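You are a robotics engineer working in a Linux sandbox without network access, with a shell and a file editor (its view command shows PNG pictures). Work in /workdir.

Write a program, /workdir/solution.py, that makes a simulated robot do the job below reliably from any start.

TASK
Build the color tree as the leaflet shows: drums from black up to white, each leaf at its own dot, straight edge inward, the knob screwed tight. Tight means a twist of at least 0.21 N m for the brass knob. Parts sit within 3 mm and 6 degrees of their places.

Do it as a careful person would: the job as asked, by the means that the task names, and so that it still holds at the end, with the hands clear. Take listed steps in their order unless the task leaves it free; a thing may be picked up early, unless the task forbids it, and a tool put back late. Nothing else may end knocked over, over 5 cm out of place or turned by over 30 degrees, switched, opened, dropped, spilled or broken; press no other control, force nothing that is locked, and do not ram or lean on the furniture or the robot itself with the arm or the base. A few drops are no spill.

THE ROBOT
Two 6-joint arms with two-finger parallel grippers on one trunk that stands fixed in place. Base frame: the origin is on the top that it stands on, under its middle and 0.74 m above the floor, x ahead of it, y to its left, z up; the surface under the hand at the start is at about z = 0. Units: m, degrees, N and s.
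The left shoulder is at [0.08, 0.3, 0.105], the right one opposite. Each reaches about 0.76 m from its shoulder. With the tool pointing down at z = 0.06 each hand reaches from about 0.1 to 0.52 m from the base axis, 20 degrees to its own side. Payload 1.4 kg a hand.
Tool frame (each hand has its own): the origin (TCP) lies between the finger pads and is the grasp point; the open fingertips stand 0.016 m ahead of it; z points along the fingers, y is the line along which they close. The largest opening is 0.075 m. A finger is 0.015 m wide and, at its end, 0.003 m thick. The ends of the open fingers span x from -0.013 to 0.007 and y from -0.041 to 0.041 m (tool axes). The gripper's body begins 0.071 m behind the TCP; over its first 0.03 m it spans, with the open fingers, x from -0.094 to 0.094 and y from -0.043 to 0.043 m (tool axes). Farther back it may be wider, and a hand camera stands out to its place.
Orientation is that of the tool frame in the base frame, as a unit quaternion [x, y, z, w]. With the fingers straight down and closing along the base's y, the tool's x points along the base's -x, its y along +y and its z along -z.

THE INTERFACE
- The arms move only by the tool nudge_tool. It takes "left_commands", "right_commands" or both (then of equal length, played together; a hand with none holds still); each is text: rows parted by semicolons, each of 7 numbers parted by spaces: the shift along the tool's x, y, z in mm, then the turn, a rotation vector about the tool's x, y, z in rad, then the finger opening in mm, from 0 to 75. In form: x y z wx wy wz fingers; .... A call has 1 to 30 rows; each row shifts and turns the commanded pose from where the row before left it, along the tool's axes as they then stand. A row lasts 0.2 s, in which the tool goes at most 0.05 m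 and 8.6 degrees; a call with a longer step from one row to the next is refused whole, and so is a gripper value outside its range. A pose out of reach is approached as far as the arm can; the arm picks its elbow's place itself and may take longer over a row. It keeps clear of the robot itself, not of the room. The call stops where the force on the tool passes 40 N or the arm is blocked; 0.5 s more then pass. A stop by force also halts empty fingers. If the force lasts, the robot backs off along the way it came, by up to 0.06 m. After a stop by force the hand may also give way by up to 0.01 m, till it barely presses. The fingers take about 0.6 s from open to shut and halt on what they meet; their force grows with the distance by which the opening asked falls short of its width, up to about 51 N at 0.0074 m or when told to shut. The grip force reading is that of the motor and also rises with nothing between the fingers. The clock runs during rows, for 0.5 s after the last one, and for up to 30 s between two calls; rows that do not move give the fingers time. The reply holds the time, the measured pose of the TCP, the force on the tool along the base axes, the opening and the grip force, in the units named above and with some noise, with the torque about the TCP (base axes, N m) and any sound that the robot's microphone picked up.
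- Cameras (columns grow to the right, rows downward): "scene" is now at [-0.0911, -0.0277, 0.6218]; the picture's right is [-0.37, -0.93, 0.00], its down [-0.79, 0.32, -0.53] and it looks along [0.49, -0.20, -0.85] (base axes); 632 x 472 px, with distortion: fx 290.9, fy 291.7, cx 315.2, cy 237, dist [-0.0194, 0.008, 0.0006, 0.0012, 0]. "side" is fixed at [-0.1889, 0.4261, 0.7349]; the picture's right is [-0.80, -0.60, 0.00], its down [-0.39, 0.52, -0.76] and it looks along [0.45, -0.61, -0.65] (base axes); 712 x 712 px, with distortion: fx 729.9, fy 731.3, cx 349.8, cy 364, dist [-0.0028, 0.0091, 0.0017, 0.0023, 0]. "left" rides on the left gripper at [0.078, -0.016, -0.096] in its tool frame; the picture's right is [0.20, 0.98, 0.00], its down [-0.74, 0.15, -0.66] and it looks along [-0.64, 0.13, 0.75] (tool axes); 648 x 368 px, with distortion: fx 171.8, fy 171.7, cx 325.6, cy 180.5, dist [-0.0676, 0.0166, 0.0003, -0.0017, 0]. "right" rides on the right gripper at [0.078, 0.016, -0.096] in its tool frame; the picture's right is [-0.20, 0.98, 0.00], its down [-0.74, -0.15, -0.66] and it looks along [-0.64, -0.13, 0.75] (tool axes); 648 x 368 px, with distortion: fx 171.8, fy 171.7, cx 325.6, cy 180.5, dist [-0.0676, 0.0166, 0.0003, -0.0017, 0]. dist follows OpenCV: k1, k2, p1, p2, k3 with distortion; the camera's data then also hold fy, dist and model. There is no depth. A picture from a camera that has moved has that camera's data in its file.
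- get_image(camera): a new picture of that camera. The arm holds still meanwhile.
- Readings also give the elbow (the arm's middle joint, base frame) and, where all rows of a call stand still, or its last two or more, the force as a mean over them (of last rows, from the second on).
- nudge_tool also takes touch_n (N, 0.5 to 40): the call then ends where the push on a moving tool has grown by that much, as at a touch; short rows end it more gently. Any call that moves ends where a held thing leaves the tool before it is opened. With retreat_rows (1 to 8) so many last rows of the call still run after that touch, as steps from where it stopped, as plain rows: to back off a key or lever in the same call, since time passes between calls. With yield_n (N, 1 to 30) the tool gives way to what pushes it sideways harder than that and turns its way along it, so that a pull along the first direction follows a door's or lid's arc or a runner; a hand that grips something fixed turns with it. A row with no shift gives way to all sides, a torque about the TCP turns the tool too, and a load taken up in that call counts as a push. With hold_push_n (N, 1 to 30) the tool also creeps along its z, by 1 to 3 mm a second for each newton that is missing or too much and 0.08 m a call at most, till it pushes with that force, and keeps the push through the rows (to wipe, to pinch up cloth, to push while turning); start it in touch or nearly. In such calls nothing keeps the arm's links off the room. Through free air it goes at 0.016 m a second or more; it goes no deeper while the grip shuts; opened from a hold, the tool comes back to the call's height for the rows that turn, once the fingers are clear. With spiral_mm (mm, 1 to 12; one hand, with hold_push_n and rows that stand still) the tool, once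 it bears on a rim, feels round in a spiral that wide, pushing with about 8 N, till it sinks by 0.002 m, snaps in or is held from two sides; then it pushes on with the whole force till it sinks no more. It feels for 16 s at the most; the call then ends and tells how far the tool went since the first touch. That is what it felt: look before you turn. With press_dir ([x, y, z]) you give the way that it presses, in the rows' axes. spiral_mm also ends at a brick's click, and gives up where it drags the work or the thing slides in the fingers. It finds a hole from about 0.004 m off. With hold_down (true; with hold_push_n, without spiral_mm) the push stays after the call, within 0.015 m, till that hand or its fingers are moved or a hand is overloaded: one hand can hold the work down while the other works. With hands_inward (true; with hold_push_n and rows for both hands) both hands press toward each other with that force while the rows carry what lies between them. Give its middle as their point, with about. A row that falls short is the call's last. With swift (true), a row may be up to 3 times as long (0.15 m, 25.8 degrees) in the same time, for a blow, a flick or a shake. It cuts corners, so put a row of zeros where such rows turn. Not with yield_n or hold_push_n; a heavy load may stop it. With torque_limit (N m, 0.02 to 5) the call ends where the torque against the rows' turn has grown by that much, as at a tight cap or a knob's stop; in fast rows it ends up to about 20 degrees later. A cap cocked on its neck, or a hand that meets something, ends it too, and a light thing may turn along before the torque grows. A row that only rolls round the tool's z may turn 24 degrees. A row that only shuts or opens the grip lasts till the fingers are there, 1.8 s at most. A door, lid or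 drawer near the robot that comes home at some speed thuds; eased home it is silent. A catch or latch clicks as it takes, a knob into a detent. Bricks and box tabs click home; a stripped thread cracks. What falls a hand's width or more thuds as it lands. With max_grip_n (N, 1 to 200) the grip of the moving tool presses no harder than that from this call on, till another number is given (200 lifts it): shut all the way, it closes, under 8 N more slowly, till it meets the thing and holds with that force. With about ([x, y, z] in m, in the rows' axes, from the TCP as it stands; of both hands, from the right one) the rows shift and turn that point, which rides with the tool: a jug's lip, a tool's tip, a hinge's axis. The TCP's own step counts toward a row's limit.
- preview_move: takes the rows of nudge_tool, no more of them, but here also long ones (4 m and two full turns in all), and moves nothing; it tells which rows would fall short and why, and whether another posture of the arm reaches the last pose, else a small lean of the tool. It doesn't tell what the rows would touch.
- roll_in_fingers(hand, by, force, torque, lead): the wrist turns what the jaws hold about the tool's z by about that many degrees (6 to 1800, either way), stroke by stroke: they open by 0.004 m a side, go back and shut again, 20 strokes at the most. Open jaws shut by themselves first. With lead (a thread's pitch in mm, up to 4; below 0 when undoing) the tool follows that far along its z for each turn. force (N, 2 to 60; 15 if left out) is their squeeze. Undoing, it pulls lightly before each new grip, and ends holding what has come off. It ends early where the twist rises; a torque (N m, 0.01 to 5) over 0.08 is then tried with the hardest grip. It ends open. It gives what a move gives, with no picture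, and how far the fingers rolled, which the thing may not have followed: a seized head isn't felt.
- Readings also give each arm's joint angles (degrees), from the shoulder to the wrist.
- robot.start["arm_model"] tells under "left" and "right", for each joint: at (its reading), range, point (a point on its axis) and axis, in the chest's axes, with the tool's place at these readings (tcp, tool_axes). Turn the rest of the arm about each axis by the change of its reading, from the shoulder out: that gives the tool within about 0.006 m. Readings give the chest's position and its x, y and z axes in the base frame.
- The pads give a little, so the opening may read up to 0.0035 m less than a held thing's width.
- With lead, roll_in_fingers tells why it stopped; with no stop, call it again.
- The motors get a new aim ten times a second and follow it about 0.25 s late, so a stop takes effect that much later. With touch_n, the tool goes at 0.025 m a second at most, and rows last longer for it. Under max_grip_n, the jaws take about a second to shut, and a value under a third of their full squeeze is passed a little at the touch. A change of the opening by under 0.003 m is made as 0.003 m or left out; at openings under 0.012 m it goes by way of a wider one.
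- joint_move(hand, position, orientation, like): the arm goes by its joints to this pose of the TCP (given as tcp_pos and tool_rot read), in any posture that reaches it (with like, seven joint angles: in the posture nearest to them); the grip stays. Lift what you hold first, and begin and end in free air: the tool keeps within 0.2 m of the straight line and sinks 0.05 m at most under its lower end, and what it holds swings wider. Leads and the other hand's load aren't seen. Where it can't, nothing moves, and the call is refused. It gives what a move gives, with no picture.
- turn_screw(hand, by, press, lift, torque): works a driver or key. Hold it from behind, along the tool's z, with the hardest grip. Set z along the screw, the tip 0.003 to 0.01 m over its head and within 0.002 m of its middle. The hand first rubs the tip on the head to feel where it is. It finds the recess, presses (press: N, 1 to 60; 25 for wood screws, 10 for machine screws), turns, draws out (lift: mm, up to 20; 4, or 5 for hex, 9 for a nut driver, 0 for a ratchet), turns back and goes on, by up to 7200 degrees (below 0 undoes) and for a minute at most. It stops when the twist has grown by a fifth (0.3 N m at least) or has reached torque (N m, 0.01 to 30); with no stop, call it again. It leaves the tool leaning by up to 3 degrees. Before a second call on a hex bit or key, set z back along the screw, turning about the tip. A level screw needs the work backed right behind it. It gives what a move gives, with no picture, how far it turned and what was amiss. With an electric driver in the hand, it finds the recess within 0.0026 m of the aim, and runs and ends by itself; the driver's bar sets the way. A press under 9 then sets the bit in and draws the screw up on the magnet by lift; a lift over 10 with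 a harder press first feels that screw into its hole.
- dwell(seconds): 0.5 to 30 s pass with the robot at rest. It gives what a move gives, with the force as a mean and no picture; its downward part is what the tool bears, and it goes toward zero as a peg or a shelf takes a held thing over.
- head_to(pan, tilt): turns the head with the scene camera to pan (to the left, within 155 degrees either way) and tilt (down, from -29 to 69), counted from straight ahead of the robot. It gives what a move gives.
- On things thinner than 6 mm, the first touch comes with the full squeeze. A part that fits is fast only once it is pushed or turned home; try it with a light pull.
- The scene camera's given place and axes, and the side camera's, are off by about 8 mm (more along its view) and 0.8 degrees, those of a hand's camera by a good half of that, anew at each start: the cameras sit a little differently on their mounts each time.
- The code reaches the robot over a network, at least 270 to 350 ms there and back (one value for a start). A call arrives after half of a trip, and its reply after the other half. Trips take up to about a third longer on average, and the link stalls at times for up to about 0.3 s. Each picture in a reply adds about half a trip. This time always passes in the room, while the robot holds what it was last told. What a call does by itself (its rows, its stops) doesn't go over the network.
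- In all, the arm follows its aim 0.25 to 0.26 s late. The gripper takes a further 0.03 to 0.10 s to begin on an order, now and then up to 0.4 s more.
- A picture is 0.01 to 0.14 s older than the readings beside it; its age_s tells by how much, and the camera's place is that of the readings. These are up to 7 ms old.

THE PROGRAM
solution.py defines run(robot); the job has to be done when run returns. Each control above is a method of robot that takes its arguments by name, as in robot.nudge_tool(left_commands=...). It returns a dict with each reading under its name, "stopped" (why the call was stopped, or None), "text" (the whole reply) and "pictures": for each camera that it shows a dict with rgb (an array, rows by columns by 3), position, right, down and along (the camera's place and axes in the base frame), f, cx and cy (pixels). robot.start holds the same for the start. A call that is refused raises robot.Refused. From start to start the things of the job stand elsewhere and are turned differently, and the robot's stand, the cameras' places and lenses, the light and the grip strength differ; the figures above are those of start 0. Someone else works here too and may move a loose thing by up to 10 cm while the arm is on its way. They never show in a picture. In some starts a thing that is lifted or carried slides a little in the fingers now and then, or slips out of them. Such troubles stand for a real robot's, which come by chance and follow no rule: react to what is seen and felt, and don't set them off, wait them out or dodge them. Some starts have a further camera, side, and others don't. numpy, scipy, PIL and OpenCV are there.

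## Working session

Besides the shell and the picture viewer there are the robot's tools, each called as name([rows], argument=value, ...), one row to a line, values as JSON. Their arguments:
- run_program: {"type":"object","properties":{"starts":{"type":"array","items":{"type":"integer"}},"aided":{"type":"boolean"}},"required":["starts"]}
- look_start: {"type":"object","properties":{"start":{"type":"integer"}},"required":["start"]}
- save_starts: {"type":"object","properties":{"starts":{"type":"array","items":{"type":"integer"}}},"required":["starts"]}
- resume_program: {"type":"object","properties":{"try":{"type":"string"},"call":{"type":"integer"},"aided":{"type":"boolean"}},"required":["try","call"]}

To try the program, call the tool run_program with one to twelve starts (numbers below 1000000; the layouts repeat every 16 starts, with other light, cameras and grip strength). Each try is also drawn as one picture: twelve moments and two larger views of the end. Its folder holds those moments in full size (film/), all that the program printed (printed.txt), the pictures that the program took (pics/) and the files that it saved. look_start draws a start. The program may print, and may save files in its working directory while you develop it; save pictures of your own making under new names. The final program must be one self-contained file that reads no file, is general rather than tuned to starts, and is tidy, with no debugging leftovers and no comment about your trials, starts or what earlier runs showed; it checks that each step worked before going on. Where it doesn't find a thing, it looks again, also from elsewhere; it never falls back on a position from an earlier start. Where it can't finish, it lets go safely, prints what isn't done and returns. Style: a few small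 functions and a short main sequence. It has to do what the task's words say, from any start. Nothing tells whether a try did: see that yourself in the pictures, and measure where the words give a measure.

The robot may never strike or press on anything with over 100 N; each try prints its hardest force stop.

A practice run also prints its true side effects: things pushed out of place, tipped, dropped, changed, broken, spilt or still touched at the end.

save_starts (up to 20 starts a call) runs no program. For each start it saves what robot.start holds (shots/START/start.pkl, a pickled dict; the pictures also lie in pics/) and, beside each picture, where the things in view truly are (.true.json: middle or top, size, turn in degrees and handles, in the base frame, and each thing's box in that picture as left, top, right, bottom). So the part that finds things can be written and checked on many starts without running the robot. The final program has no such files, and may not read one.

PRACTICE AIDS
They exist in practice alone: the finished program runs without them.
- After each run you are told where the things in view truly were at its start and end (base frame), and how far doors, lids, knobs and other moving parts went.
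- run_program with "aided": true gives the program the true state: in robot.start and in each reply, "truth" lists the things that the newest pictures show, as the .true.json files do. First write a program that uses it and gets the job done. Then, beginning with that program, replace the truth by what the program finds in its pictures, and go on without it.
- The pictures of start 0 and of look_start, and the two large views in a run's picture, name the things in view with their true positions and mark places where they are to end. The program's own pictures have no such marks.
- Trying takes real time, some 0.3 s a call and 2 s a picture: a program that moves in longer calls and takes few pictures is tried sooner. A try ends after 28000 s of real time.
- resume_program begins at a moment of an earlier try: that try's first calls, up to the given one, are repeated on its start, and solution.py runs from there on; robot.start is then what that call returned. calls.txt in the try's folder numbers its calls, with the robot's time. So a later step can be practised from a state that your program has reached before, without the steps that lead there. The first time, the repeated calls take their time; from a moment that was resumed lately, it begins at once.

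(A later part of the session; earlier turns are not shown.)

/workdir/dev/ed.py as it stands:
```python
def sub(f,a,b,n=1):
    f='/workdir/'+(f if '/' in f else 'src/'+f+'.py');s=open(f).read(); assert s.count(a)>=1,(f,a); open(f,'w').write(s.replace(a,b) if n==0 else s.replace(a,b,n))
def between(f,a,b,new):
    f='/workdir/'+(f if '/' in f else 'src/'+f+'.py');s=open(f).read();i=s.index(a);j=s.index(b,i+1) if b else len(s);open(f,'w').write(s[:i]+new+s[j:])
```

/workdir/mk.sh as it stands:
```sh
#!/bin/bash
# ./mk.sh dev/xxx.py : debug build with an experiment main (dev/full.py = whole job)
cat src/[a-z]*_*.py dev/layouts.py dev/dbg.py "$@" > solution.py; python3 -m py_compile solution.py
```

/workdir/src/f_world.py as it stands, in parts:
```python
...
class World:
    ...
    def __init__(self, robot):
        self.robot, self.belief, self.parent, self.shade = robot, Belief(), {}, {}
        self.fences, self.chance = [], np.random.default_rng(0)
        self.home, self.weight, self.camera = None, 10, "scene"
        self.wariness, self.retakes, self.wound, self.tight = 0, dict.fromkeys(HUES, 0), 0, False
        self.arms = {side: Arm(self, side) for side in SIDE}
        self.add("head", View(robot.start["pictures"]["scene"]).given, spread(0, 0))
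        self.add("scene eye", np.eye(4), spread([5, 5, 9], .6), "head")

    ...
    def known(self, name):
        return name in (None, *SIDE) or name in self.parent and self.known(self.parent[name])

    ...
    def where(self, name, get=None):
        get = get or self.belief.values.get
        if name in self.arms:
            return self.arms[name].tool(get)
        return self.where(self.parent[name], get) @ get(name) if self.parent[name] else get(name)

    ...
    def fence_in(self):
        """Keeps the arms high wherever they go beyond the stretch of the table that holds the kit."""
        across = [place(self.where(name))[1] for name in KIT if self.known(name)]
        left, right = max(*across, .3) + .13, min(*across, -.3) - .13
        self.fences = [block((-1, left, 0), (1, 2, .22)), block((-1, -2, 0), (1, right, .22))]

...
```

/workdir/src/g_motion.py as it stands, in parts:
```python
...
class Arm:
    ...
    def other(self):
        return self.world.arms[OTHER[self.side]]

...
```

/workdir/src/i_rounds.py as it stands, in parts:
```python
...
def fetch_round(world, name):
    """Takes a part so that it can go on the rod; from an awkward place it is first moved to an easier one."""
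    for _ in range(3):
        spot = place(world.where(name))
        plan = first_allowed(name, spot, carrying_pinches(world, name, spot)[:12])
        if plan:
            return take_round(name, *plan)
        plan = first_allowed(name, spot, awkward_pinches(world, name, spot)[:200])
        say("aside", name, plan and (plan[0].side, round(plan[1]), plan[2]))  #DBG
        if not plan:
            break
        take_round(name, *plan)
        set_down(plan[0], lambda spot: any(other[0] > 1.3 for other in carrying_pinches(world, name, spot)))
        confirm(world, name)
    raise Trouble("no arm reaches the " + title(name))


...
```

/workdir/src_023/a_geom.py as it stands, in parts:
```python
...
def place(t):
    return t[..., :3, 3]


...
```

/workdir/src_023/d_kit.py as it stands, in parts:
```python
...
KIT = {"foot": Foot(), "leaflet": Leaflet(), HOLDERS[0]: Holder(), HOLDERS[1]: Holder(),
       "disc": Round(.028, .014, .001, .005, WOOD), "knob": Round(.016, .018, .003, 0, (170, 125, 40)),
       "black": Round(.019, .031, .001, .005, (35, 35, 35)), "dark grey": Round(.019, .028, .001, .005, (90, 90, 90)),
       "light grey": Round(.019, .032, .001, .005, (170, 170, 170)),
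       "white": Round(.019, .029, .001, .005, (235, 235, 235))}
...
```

```bash
cd /workdir && cat src/j_leaves*; cat dev/dbg.py; cat dev/smoke.py
```

```text
# ---------------------------------------------------------------- the leaves

LEAF_OPENING, LEAN_IN = .028, 8
LOW_GRIP = tool((.011, 0, .036), 0, 120)


def top_grip(lean):
    return tool((.016, 0, .118), 0, lean)


def outer_grip(hue):
    """The grip on a leaf's stepped side, with no corner so deep in the jaws that it blocks them."""
    grip = tool((.052, 0, .073), 180, 52)
    return backed(grip, max(0, -apply(inv(grip), KIT[hue].corners)[:, 2].min() - .046))


def pinch_leaf(arm, hue):
    """Shuts the fingers on a leaf, which then lies in the middle plane of the jaws."""
    belief = arm.world.belief
    arm.grip(0)
    if not .0015 < arm.width < .006:
        raise Trouble("the fingers missed the %s leaf" % hue)
    arm.world.fasten(hue, arm.side, spread(0, 0))
    held = belief.values[hue]
    along, normal = unit(held[:3, 0] * [1, 0, 1]), np.sign(held[1, 1]) * Y
    belief.values[hue] = pose(place(held) * [1, 0, 1], np.c_[along, normal, np.cross(along, normal)])
    belief.loosen(hue, spread([1, .4, .7], [.3, .7, .3]), keep=np.array([1, 0, 1, 0, 1, 0]))


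def fetching_lean(arm, hue):
    """The lean at which an arm can draw a leaf out of its holder, or None."""
    for lean in (35, 45, 55, 65):
        grip = arm.world.where(hue) @ top_grip(lean)
        if arm.ease(np.array([grip, raised(grip, .035), backed(grip, .06)]), 0, [hue]).min() > .1:
            return lean


def close_in(arm, hue, local, ways):
    """Comes to a grip on a leaf in steps, with a look before and after each, and shuts the fingers."""
    world = arm.world
    for way in [*ways, None]:
        view = world.look(arm.side)
        if world.parent[hue] in KIT:
            world.expect(view, world.parent[hue])
        else:
            world.sight(view, hue)
        if way is not None:
            arm.go(backed(world.where(hue) @ local, way))
    note("grip", hue, mm(inv(world.where(hue) @ local) @ arm.tool()))  #DBG
    arm.reach(world.where(hue) @ local)
    pinch_leaf(arm, hue)


def take_leaf(arm, hue, local):
    """Draws a leaf out of the slot in which it stands."""
    arm.other.rest()
    arm.opening = LEAF_OPENING
    arm.travel(arm.world.where(hue) @ local @ pose((.02, 0, -.065)))
    close_in(arm, hue, local, (.035, 0))
    arm.go(raised(arm.tool(), .035), settle=False, step=.008)
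    arm.go(pose(.02 * Z - .05 * unit(arm.tool()[:3, 2] * [1, 1, 0])) @ arm.tool(), settle=False)


def peering(arm, grips):
    """Tool poses behind and beside grips on a leaf, from which the hand's camera sees the leaf's face."""
    return grips @ pose((0, -.04 * SIDE[arm.side], -.085))


def meeting_place(giver, hue, grip):
    """A pose of the leaf in free air at which the other hand can take it with a grip."""
    world, taker, uniform, count = giver.world, giver.other, giver.world.chance.uniform, 20000
    spots = np.c_[uniform(.12, .38, count), uniform(-.2, .2, count), uniform(.1, .34, count)]
    poses = tool(spots, uniform(-120, 120, count), uniform(10, 105, count)) @ inv(grip)
    held = inv(world.belief.values[hue])
    poses = poses[np.minimum(slack(giver.solve(poses @ held)), slack(taker.solve(poses @ grip))) > 12][:600]
    ease = np.min([giver.ease(poses @ held, 0), taker.ease(poses @ grip, 0, [hue], carried(hue, inv(grip))),
                   giver.ease(backed(poses @ held, .05), LEAF_OPENING, [hue], NO_BALLS),
                   *(taker.ease(start, LEAF_OPENING, [hue], NO_BALLS)
                     for start in (backed(poses @ grip, .085), peering(taker, poses @ grip)))], 0)
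    between = ball_gap(*giver.body(giver.solve(poses @ held)), *taker.body(taker.solve(poses @ grip), LEAF_OPENING))
    gaps = giver.clearance(giver.solve(poses @ held), other=REST)
    score = ease + 20 * np.minimum(gaps, .04) - 2 * place(poses @ grip)[:, 2] + 2 * place(poses @ grip)[:, 0]
    fine = (ease > .3) & (between > .002)
    if not fine.any():
        raise Trouble("no place for the hands to meet")
    note("meeting", fine.sum(), ease[fine].max(), between[fine].min())  #DBG
    return poses[fine][score[fine].argmax()]


def resight(arm, hue):
    """Looks how the leaf lies in the hand now, for it may have slid."""
    arm.world.belief.loosen(hue, spread([2.5, 0, 2.5], [0, 2.5, 0]))
    for camera in ("scene", arm.side):
        arm.world.sight(arm.world.look(camera), hue, .2)


def hand_over(giver, hue, local):
    world, taker = giver.world, giver.other
    taker.rest()
    giver.travel(meeting_place(giver, hue, local) @ inv(world.belief.values[hue]))
    resight(giver, hue)
    taker.opening = LEAF_OPENING
    taker.travel(peering(taker, world.where(hue) @ local))
    world.belief.loosen(taker.side, spread(2, .3))
    close_in(taker, hue, local, (.085, .03, 0))
    giver.grip(LEAF_OPENING)
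    giver.go(backed(giver.tool(), .05), settle=False)
    world.sight(world.look(giver.side), hue)
    giver.rest()


def over_slot(world, hue, out, up, lean=0, angle=0):
    """A leaf's pose off its place in the foot, leaning outward about the outer corner of its tab."""
    corner = pose(TAB_OUTER * X)
    return (world.where("foot") @ flat(0, 0, angle) @ seat(hue) @ pose((out, 0, up))
            @ corner @ pose(turn=turn(Y, lean)) @ inv(corner))


def press_leaf(arm, hue, force, out, up, lean=0):
    """Presses a leaf toward a pose over its slot with a force (outward, up); tells where its tab's corner got to."""
    world = arm.world
    held, goal = world.belief.values[hue], over_slot(world, hue, out, up, lean)
    arm.press(goal @ inv(held), force[0] * unit(goal[:3, 0] * [1, 1, 0]) + force[1] * Z, apply(held, .03 * X))
    corner = apply(inv(seat(hue)) @ world.between("foot", hue)(), TAB_OUTER * X) - TAB_OUTER * X
    note({8: "corner" if out < 0 else "slid", 0: "upright" if up > .005 else "down" if force[1] else "eased"}[lean], hue, corner * 1000)  #DBG
    return corner[[0, 2]]


def insert(arm, hue):
    """The tab's outer corner goes in first and feels for the slot's end; then the leaf is righted and sunk."""
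    world = arm.world
    tool_at = lambda out, up: over_slot(world, hue, out, up, LEAN_IN) @ inv(world.belief.values[hue])
    arm.other.rest()
    arm.travel(tool_at(.035, .045))
    resight(arm, hue)
    for out, up in ((.01, .028), (-.002, .020), (-.002, .020)):
        view = world.look(arm.side)
        world.expect(view, "foot")
        world.sight(view, hue)
        arm.go(tool_at(out, up))
    press_leaf(arm, hue, (0, -.5), -.002, .011, LEAN_IN)
    out = np.clip(press_leaf(arm, hue, (.4, -1.2), .001, .011, LEAN_IN)[0] - .001, -.002, .003)
    press_leaf(arm, hue, (0, -2), out, .011)
    sink(arm, hue, out)


def sink(arm, hue, out):
    """Presses a leaf upright to the bottom of its slot, lets it go and looks how it stands."""
    world = arm.world
    out, up = press_leaf(arm, hue, (0, -3), out, 0)
    if up > .005:
        world.look(arm.side)  #DBG
        arm.go(over_slot(world, hue, .01, .035, LEAN_IN) @ inv(world.belief.values[hue]))
        raise Trouble("the %s leaf missed its slot" % hue)
    press_leaf(arm, hue, (0, 0), out, min(up, 0))
    world.add(hue, seat(hue), spread([1, .4, 1], [2.5, 3.5, .7]), "foot")
    arm.grip(.02)
    arm.go(backed(arm.tool(), .06), settle=False)
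    view = world.look(arm.side)
    world.expect(view, "foot")
    note("set", hue, misfit(world, hue) * 1000, mm(inv(seat(hue)) @ world.belief.values[hue]), debug_leaf(view, hue))  #DBG


def straighten(arm, hue):
    """Takes hold of a leaf that leans in its slot and stands it upright."""
    say("retake", hue, misfit(arm.world, hue) * 1000)  #DBG
    arm.world.retakes[hue] += 1
    arm.other.rest()
    arm.opening = .02
    arm.travel(backed(over_slot(arm.world, hue, 0, 0) @ outer_grip(hue), .06))
    close_in(arm, hue, outer_grip(hue), (.035, 0))
    sink(arm, hue, 0)


def gets_directly(arm, hue):
    """Whether an arm can get a leaf by its stepped side with no more than one handover."""
    world, holder = arm.world, holder_of(arm.world, hue)
    if holder:
        by_stepped_side = apply(inv(world.belief.values[hue]), -.1 * Z)[0] > .05
        return (holder is arm) == by_stepped_side
    return world.parent[hue] == "foot" or fetching_lean(arm.other, hue)


def plant(world, hue, setter):
    """Brings a leaf into its slot; the arm that sets it has to hold it by its stepped side."""
    if world.parent[hue] == "foot":
        return straighten(setter, hue)
    if not holder_of(world, hue):
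        arm = setter.other if fetching_lean(setter.other, hue) else setter
        take_leaf(arm, hue, top_grip(fetching_lean(arm, hue)))
    if not gets_directly(setter, hue):
        return hand_over(holder_of(world, hue), hue, LOW_GRIP)
    if not setter.load:
        hand_over(setter.other, hue, outer_grip(hue))
    insert(setter, hue)


def misfit(world, hue):
    """How far the middle of a leaf in the foot leans outward or sideways; the drums keep it from leaning in."""
    middle = KIT[hue].corners.max(0) / 2
    out, side, _ = apply(inv(seat(hue)) @ world.belief.values[hue], middle) - middle
    return np.hypot(max(out, 0), side)


def leaves_to_set(world):
    """The leaves that are not yet in the foot or lean in it, in the leaflet's steps; one in a hand comes first."""
    due = lambda hue: world.parent[hue] != "foot" or misfit(world, hue) > .0022 and world.retakes[hue] < 2
    steps = [[hue for hue in HUES if holder_of(world, hue)]] + [list(filter(due, step)) for step in LEAF_STEPS]
    return [step for step in steps if step]


# ---------------------------------------------------------------- turning the foot, so that a slot faces an arm

def setting_ease(arm, hue, angles):
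    """How easily an arm sets a leaf once the foot is turned by each of the angles."""
    world, grip = arm.world, outer_grip(hue)
    seated = over_slot(world, hue, 0, 0, 0, angles) @ grip
    poses = seated, backed(seated, .06), over_slot(world, hue, .035, .045, LEAN_IN, angles) @ grip
    return np.min([arm.ease(poses, .02, [hue, *world.on("foot")], NO_BALLS) for poses in poses], 0)


def next_leaf(world):
    """The leaf to set next, the arm to set it, and the turn of the foot after which the most leaves can follow."""
    angles, steps, options = np.arange(-180, 180, 4), leaves_to_set(world), {}
    for hue in itertools.chain(*steps):
        eases = {arm: setting_ease(arm, hue, angles) for arm in world.arms.values()}
        eases = {arm: np.where(angles, np.minimum(np.roll(ease, 2), np.roll(ease, -2)).clip(None, ease), ease)
                 for arm, ease in eases.items()}
        direct = {arm: ease for arm, ease in eases.items() if gets_directly(arm, hue)}
        options[hue] = {arm: ease for arm, ease in direct.items() if ease.max() > .3} or direct and eases
    score, going = -np.abs(angles) / 300, True
    best = {hue: np.max([*eases.values(), angles * 0], 0) for hue, eases in options.items()}
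    for step in steps:
        score = score + going * sum((best[hue] > .15) * (1 + .3 * best[hue]) for hue in step)
        going = going & np.all([best[hue] > .15 for hue in step], 0)
    index = np.argmax(score + 99 * ((angles == 0) & (score > 1)))
    hue = max(steps[0], key=lambda hue: best[hue][index])
    if best[hue][index] <= .15:
        raise Trouble("no arm can set the %s leaf" % hue)
    return hue, max(options[hue], key=lambda arm: options[hue][arm][index]), angles[index]


def rod_grip(spot, heading, lean):
    return backed(tool(spot + Z * (ROD_TOP - .011), heading, lean), .01)


def turn_foot(world, angle, lift=.01):
    """Lifts the foot a little by the tip of its rod and turns it by the angle, or by a part of it."""
    arm, lean, heading, angle = plan_stroke(world, lambda *way: rod_grip(place(world.where("foot")), *way), angle)
    note("stroke", arm.side, lean, heading, angle, mm(world.where("foot")))  #DBG
    grip = lambda: rod_grip(place(world.where("foot")), heading, lean)
    arm.other.rest()
    arm.opening = .03
    arm.travel(raised(grip(), .03))
    world.expect(world.look(arm.side), "foot")
    arm.go(grip())
    arm.reach(grip())
    arm.grip(0)
    if not .004 < arm.width < .011:
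        raise Trouble("the fingers missed the rod")
    for _ in range(4):
        arm.press(raised(grip(), lift), world.weight * Z, .01 * Z)
        lacking = lift - place(arm.tool())[2] + place(grip())[2]
        note("lift", world.weight, (place(arm.tool()) - place(grip())) * 1000)  #DBG
        if abs(lacking) < .003:
            break
        world.weight = min(world.weight + 300 * lacking, 20)
    shares = np.linspace(0, 1, int(abs(angle) / 4) + 6)
    spots = place(blend(world.where("foot"), pose(world.home), shares)) + lift * Z
    arm.finish(arm.straining(rod_grip(spots, heading + angle * shares, lean), world.weight * Z, .01 * Z), True, trust=0)
    note("swung", (place(arm.tool()) - place(rod_grip(world.home, heading + angle, lean))) * 1000)  #DBG
    arm.press(rod_grip(world.home, heading + angle, lean), 0 * Z)
    spot = apply(arm.tool(), .01 * Z) * [1, 1, 0]
    world.belief.values["foot"] = flat(*spot[:2], yaw(world.where("foot")) + angle)
    world.belief.loosen("foot", spread([4, 4, 0], [0, 0, 6]))
    for part in world.on("foot"):
        world.belief.loosen(part, spread([.3, .3, 0], [1.5, .5, 0]))
    arm.grip(.03)
    arm.go(raised(arm.tool(), .03), settle=False)
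    view = world.look(arm.side)
    world.expect(view, "foot")
    note("turned", angle, world.weight, (place(world.where("foot")) - world.home) * 1000, yaw(world.where("foot")), view.truth.get("color tree foot"))  #DBG



import pickle, time, traceback, os
np.set_printoptions(precision=1,suppress=True,linewidth=200)
DBG={'ims':[],'log':[],'truth':{},'n':0,'t':0,'calls':0,'views':[]}
NAMES={'foot':'color tree foot','disc':'top disc','knob':'brass knob'}|{d:d+' drum' for d in DRUMS}|{h:h+' hue leaf' for h in HUES}
def true_pose(name,t):
    k=KIT[name]
    if name in HUES: return flat(t[0],t[1],t[3],t[2])@pose((-k.widths.max()/2,0,-LEAF_HEIGHT/2))
    return flat(t[0],t[1],t[3],t[2]-(ROD_TOP/2 if name=='foot' else k.height/2))
def layout_of(start):
    f=[t for t in start['truth'] if t['name']=='color tree foot'][0]
    return min(LAYOUTS,key=lambda l:length(np.array(l['color tree foot'][:2])-f['centre'][:2]))
def seed(world,lay,noise=.006):
    rng=np.random.default_rng(1)
    for n in NAMES:
        if n in HUES: continue
        T=true_pose(n,lay[NAMES[n]]);T[2,3]=0;T[:2,3]+=rng.normal(size=2)*noise
        world.add(n,T,spread([9,9,.2],[.1,.1,2 if n=='foot' else 0]))
    for side,hs in ((0,['green','red','purple','yellow']),(1,['blue','pink','orange','teal'])):
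        T=true_pose(hs[1],lay[NAMES[hs[1]]])@inv(Holder.seats[1]);T[2,3]=0;T[:2,3]+=rng.normal(size=2)*noise
        world.add(HOLDERS[side],T,spread([9,9,.2],[.1,.1,2]))
        for h,s in zip(hs,Holder.seats): world.add(h,s,spread([1,.4,.5],[3,1,.5]),HOLDERS[side])
def note(*a):
    s=' '.join(f'{x:.3f}' if isinstance(x,float) else str(x) for x in a)
    DBG['log'].append(f"[{DBG['t']:.0f}s c{DBG['calls']}] "+s)
def say(*a):
    note(*a);print(DBG['log'][-1])
def debug_look(world,view,reply):
    DBG['calls']+=1;DBG['n']+=1;view.n=DBG['n']
    view.truth={t['name']:[*t['centre'],t['yaw'],t['tilt']] for t in reply.get('truth') or []}
    DBG['truth'].update(view.truth)
    pic=dict(reply['pictures'][view.camera]);pic['rgb']=None
    DBG['views'].append(dict(n=view.n,camera=view.camera,picture=pic,truth=view.truth,values=dict(world.belief.values),parent=dict(world.parent),
        where={k:world.where(k) for k in [*world.parent,*SIDE] if world.known(k)},angles={s:a.angles for s,a in world.arms.items()},width={s:a.width for s,a in world.arms.items()},cov=world.belief.cov.astype(np.float32),rows=dict(world.belief.rows)))
def mm(T): v=vector(T);return np.r_[v[:3]*1000,np.degrees(v[3:])]
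def debug_fit(world,view,name,fit,expected):
    n=getattr(view,'n',0);txt=f'{n} {view.camera[0]} {name} {fit.match:.2f}/{fit.count}'
    if not fit.count: return note('  fit',txt)
    t=getattr(view,'truth',{}).get(NAMES.get(name));extra=''
    if t and fit.count:
        T=true_pose(name,t);e=mm(inv(T)@view.pose@fit.seen);extra=f' vs truth {(place(view.pose@fit.seen)-place(T))*1000} {e[3:] if name in HUES or name=="foot" else ""} tilt {t[4]}'
    note('  fit',f'#{len(DBG["ims"])}',txt,'' if fit.good else 'BAD','inn',mm(inv(expected)@fit.seen),extra)
    uv=getattr(fit,'uv',view.pixels(place(expected)[None]));ag=getattr(fit,'agree',[0])
    ins=uv[(uv>0).all(1)&(uv<view.rgb.shape[1::-1]).all(1)]
    if not len(ins): ins=np.array([view.centre])
    lo,hi=ins.min(0),ins.max(0);half=max(((hi-lo)/2).max()+10,30);sc=150/half;c=(lo+hi)/2
    M=np.array([[sc,0,150-sc*c[0]],[0,sc,150-sc*c[1]]])
    v=cv2.warpAffine(view.rgb[...,::-1].clip(0,255).astype(np.uint8),M,(300,300),flags=cv2.INTER_CUBIC)
    m=cv2.warpAffine(view.free,M,(300,300))<.5;v[m]=v[m]*.8+[40,0,0]
    for u,w in zip(uv,ag): cv2.circle(v,tuple((M@[*u,1]).round().astype(int).clip(-9999,9999)),1,(0,255,0) if w>.35 else (0,0,255),-1)
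    cv2.putText(v,txt,(3,13),0,.45,(0,255,255) if fit.good else (0,0,255),1)
    DBG['ims'].append(cv2.imencode('.jpg',v,[1,92])[1])
def debug_reply(arm,reply):
    DBG['t']=reply['time_s'];DBG['calls']+=1
    heard=[l for l in reply['text'].split('\n') if 'heard' in l]
    s=arm.side
    note('    ',s,'at',(place(arm.read)*1000).round(),'err',(place(arm.read)-place(arm.aim))*1000,f'{np.degrees(length(vector(inv(arm.aim)@arm.read)[3:])):.1f}','F',np.array(reply[s+'_contact_force']),'M',reply[s+'_moment'],'w',reply[s+'_gripper_width'],reply[s+'_grip_force'])
    DBG.setdefault('replies',[]).append(dict(n=DBG['calls'],side=s,aim=arm.aim,read=arm.read,F=reply[s+'_contact_force'],M=reply[s+'_moment'],text=reply['text'][:1500]))
    odd=[l for l in reply['text'].split('\n') if l and not l.startswith(('left','right','time_s','chest','head pan','stopped','heard','stops so'))]
    if odd: say('  ?',str(odd)[60:160],(place(arm.read)*1000).round())
    if reply['stopped'] and 'torque grew' in reply['stopped'] and not heard: return note('  !',reply['stopped'][:30])
    if heard or reply['stopped']: say('  !',s,heard,str(reply['stopped'])[:70])
def debug_dump():
    open('log.txt','w').write('\n'.join(DBG['log'])+'\n')
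    ims=DBG['ims']
    for k in range(0,len(ims),20):
        p=[cv2.imdecode(i,1) for i in ims[k:k+20]];p=p+[p[0]*0]*(-len(p)%5)
        cv2.imwrite(f'fits{k//20:02d}.jpg',np.vstack([np.hstack(p[i:i+5]) for i in range(0,len(p),5)]),[1,90])
    pickle.dump(DBG.get('replies'),open('replies.pkl','wb'))
    pickle.dump(DBG['views'],open('views.pkl','wb'))
def guarded(f):
    def run(robot):
        try: f(robot)
        except Exception: say(traceback.format_exc()[-450:])
        note('cpu',time.process_time());debug_dump()
    return run
def debug_chances(world,view,name,poses,scores):
    if not len(scores): DBG['chance']=(-9,-9,np.zeros(3));return note('  find',name,'nothing')
    b=scores.argmax();far=length(place(poses)-place(poses[b]))>(.035 if isinstance(KIT[name],Round) else .1)
    DBG['chance']=(scores[b],scores[far].max(initial=-9),place(poses[b]));DBG.setdefault('chances',[]).append((name,*DBG['chance']))
    note('  find',name,f'{scores[b]:.2f} next {scores[far].max(initial=-9):.2f}',place(poses[b])*1000,yaw(poses[b]).round())
def debug_leaf(view,hue):
    t,f=view.truth.get(NAMES[hue]),view.truth.get(NAMES['foot'])
    if not t or not f: return ''
    F=true_pose('foot',f);F[2,3]=0
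    return f"true {mm(inv(F@seat(hue))@true_pose(hue,t))[[0,1,2,5]]} tilt {t[4]}"
def debug_survey(world):
    lay=min(LAYOUTS,key=lambda l:length(np.array(l['color tree foot'][:2])-place(world.where('foot'))[:2]))
    return np.array([length(place(world.where(n))[:2]-place(true_pose(n,lay[NAMES[n]]))[:2])*1000 for n in NAMES]).round()
def debug_end(world):
    view=world.look('scene')
    say('believed',*[f'{h[:2]}{misfit(world,h)*1000:.1f}' for h in HUES if world.parent.get(h)=='foot'],'retakes',sum(world.retakes.values()))
    T=DBG['truth']
    if T:
        F=true_pose('foot',T[NAMES['foot']]);F[2,3]=0
        say('true',*[f'{h[:2]}{1000*length(apply(inv(F@seat(h)),np.array(T[NAMES[h]][:3]))-KIT[h].corners.max(0)/2):.1f}' for h in HUES],[T[NAMES[n]][2] for n in STACK])
PROBE=False
def debug_probe(arm,grip,heading):
    if not PROBE: return
    w=arm.world
    def tr():
        t=w.look('scene').truth;return t.get('brass knob'),t.get('color tree foot')
    note('probe',*tr())
    for k in range(3):
        arm.grip(0);ms=[]
        for a in range(3,25,3):
            arm.play(arm.straining(grip(np.array([heading-a]*2)),-1.5*Z,PINCH));ms.append(float(arm.moment[2]))
            if ms[-1]>.45+.1*k: break
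        arm.go(grip(heading-a+2),settle=False);arm.grip(KNOB_OPENING);arm.go(grip(heading))
        say('probe',ms,*tr())
"""kinematic fake robot: runs the whole program with perfect perception, to catch plain bugs.  smoke.py LAYOUT..."""
from lib import *
class Rob:
    class Refused(Exception): pass
    def __init__(s,n):
        s.start=pickle.load(open(f'/workdir/shots/{n}/start.pkl','rb'));s.t=0;s.strokes=0
        s.pose={h:read_pose(s.start,h) for h in SIDE};s.w={h:.075 for h in SIDE}
        s.mount={h:inv(s.pose[h])@View(s.start['pictures'][h]).given for h in SIDE}
    def reply(s,stopped=None):
        r=dict(stopped=stopped,text='',time_s=s.t)
        for h in SIDE:
            r|={h+'_tcp_pos':place(s.pose[h]),h+'_tool_rot':Rotation.from_matrix(s.pose[h][:3,:3]).as_quat(),h+'_gripper_width':s.w[h],h+'_contact_force':[0,0,0],h+'_moment':[0,0,.5*(W[0].wound>2100 and 0<s.w[h]<.04)],h+'_grip_force':0}
        return r
    def nudge_tool(s,left_commands=None,right_commands=None,torque_limit=None,**k):
        h='left' if left_commands else 'right';rows=np.array([[float(x) for x in r.split()] for r in (left_commands or right_commands).split(';')])
        assert len(rows)<=30 and length(rows[:,:3]).max()<=50 and length(rows[:,3:6]).max()<=np.radians(8.6) and rows[:,6].min()>=0 and rows[:,6].max()<=75,(length(rows[:,:3]).max(),length(rows[:,3:6]).max())
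        stopped=None
        if torque_limit:
            s.strokes+=1
            if s.strokes>5: rows=rows[:2];stopped='torque grew'
        for r in rows: s.pose[h]=s.pose[h]@motion(np.r_[r[:3]/1000,r[3:6]]);s.t+=.2
        s.t+=1
        if rows[-1,6]>0: s.w[h]=rows[-1,6]/1000;s.shut=getattr(s,'shut',{})|{h:False}
        elif not s.shut.get(h):
            s.shut[h]=True;w=W[0];tip=place(w.arms[h].tool())
            c={n:length(apply(w.where(n),Z*KIT[n].height/2)-tip) for n in STACK if w.known(n)}|{'rod':length(apply(w.where('foot'),Z*(ROD_TOP-.005))-tip)-(.0 if s.w[h]<.031 and s.w[h]>.029 else -1)}
            n=min(c,key=c.get);s.w[h]=.003 if min(abs(s.w[h]-LEAF_OPENING),abs(s.w[h]-.02))<1e-4 else .008 if n=='rod' else 2*KIT[n].radius-.0015
        return s.reply(stopped)
    def preview_move(s,**k): return dict(text='every row is in reach')
    def head_to(s,**k): return s.reply()
    def get_image(s,camera):
        p=dict(s.start['pictures'][camera])
        if camera in SIDE:
            T=s.pose[camera]@s.mount[camera];p|=dict(position=T[:3,3],right=T[:3,0],down=T[:3,1],along=T[:3,2])
        s.t+=.5
        return dict(pictures={camera:p})
W=[None];_init=World.__init__
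def init(self,robot): W[0]=self;_init(self,robot)
World.__init__=init
def fit(view,outline,where,doubt,keep=4): return Fit(inv(view.pose)@where,inv(spread(.5,.3)),np.zeros(6),.6,50,30)
View.fit=fit
def debug_fit(*a): pass
def debug_end(*a): pass
def debug_look(world,view,reply): view.truth={};DBG['calls']+=1
for n in map(int,sys.argv[1:]):
    ref=Rob(n);w0=World(ref);seed(w0,LAYOUTS[n%16],0);w0.add('leaflet',flat(*LEAFLETS[n%16]),spread(3,1))
    def chances(world,view,name):
        if name in DRUMS: world.shade[name]=DRUMS.index(name)
        return w0.where(name)[None],np.ones(1)
    def hue_votes(world,view): return np.array([[h==k for k in HUES] for h in ['green','red','purple','yellow','blue','pink','orange','teal']],float)
    import lib;lib.__dict__.update(chances=chances,hue_votes=hue_votes,debug_fit=debug_fit,debug_end=debug_end,debug_look=debug_look)
    t=time.process_time();rob=Rob(n);DBG['calls']=0
    run(rob);print('layout',n,'robot time',round(rob.t),'cpu',round(time.process_time()-t))
```

```bash
cd /workdir/dev && python3 - <<'E'
from ed import *
sub('i_rounds','any(other[0] > 1.3 for other','any(other[0] > 1 for other')
sub('f_world','''        across = [place(self.where(name))[1] for name in KIT if self.known(name)]
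        left, right = max(*across, .3) + .13, min(*across, -.3) - .13
''','''        self.across += [place(self.where(name))[1] for name in KIT if self.known(name)]
        left, right = max(self.across) + .17, min(self.across) - .17
''')
sub('f_world','self.fences, self.chance = [], np.random.default_rng(0)','self.fences, self.across, self.chance = [], [-.28, .28], np.random.default_rng(0)')
E
cd ..; cat dev/t49.py; timeout 500 python3 dev/t49.py 3 5 6 2>&1 | head -40
```

```text
from lib import *
# awkward picks of disc/knob after the tree is built: which set-down spots are there?
for n in map(int,sys.argv[1:]):
  for name in ('disc','knob'):
    w=fake_world(n)
    for d in STACK[:STACK.index(name)]: w.add(d,pose(Z*seat_height(d)),spread(1,1),'foot')
    for h in HUES: w.add(h,seat(h),spread(1,1),'foot')
    spot=place(w.where(name))
    if carrying_pinches(w,name,spot): continue
    P=awkward_pinches(w,name,spot);print(n,name,spot*1000,'foot',place(w.where('foot'))*1000,len(P),[(round(p[0],1),p[1].side[0],round(p[2]-p[1].facing(spot)),int(p[3])) for p in P[:3]])
    for p in P[:1]+[p for p in P if abs(p[2]-p[1].facing(spot)+40)<1 and p[3]==-35][:1]:
        _,arm,heading,lean=p;w.add(name,inv(pinch(name,spot,heading,lean))@pose(spot),spread(1,1),arm.side)
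        spots = place(flat(*grid(np.arange(.11, .5, .03), np.arange(-.54, .55, .03))));dist=distance(spots, w.solids([name]));out=[]
        for s,d in zip(spots,dist):
            if d<.03: continue
            poses = holding(arm, s + .001 * Z, arm.facing(s) + np.array([0, 20, -20, 40, -40, 60, -60]))
            ease = np.minimum(arm.ease(poses, .05, [name], NO_BALLS), arm.ease(backed(poses, .04), .05)).max()
            if ease>.1:
                c=carrying_pinches(w,name,s)
                if c: out.append((round(c[0][0],2),round(ease,2),(s[:2]*100).round().astype(int).tolist(),round(d*1000)))
        print('   lean',lean,len(out),str(sorted(out)[::-1][:6]).replace('np.float64',''))
3 knob [ 152. -342.    0.] foot [281. -37.   0.] 245 [(np.float64(2.1), 'r', 0, -35), (np.float64(2.0), 'r', 10, -35), (np.float64(2.0), 'r', 50, -40)]
   lean -35 20 [((1.2), (0.97), [20, -30], 87), ((1.2), (0.89), [17, -42], 173), ((1.2), (0.79), [17, -45], 188), ((1.2), (0.68), [20, -45], 162), ((1.2), (0.64), [17, -48], 203), ((1.2), (0.63), [20, -33], 102)]
5 disc [ 122. -181.    0.] foot [ 412. -213.    0.] 359 [(np.float64(2.7), 'r', -10, -20), (np.float64(2.6), 'r', -20, -15), (np.float64(2.6), 'r', -20, -20)]
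   lean -20 89 [((1.32), (1.0), [26, -9], 88), ((1.32), (1.0), [26, -12], 70), ((1.32), (1.0), [26, -15], 60), ((1.32), (1.0), [26, -42], 74), ((1.32), (1.0), [26, -45], 70), ((1.32), (1.0), [26, -48], 66)]
   lean -35 48 [((1.32), (0.93), [20, -24], 106), ((1.32), (0.93), [20, -36], 123), ((1.32), (0.85), [23, -33], 107), ((1.32), (0.82), [23, -36], 111), ((1.32), (0.8), [20, -18], 108), ((1.32), (0.79), [17, -45], 40)]
6 knob [ 141. -324.    0.] foot [414.  -6.   0.] 135 [(np.float64(1.5), 'r', -10, -30), (np.float64(1.5), 'r', -10, -35), (np.float64(1.3), 'r', -20, -30)]
   lean -30 39 [((1.09), (1.0), [11, -12], 108), ((1.09), (0.99), [20, -15], 64), ((1.09), (0.95), [17, -45], 117), ((1.09), (0.93), [11, -9], 86), ((1.09), (0.91), [20, -18], 46), ((1.09), (0.86), [23, -15], 45)]
```

```bash
cd /workdir && (timeout 280 python3 dev/smoke.py 6 2>&1 | tail -12 | cut -c1-220) & (cd /workdir; timeout 280 python3 dev/smoke.py 3 2>&1 | tail -12| cut -c1-220); wait; grep -h "cpu" /workdir/runs/023_*/log.txt | head
```

```text
[1248s c519] aside knob ('right', -27, np.int64(-30))
[1331s c554] tighten right 40 84.711 -90.000
[1747s c693] tight 2164.675 0.000
The colour tree is built.
layout 6 robot time 1753 cpu 52
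[147s c54] aside dark grey ('left', -77, np.int64(10))
[230s c89] aside light grey ('right', 85, np.int64(-15))
[1375s c567] aside knob ('right', -25, np.int64(-35))
[1448s c601] tighten right 25 94.959 -90.000
[1857s c739] tight 2168.385 0.000
The colour tree is built.
layout 3 robot time 1863 cpu 57
[1717s c684] cpu 75.754
[3702s c1313] cpu 147.518
[977s c377] cpu 53.155
[2557s c993] cpu 111.046
[1407s c567] cpu 76.677
[3985s c1461] cpu 157.805
[2503s c945] cpu 105.395
[5934s c1999] cpu 203.030
[2035s c813] cpu 100.951
[2203s c843] cpu 97.880
```

```bash
cd /workdir && echo 'PROBE=True
run=guarded(run)' > dev/probe.py && ./mk.sh dev/probe.py && cp -r src src_025
```

```text
(no output)
```

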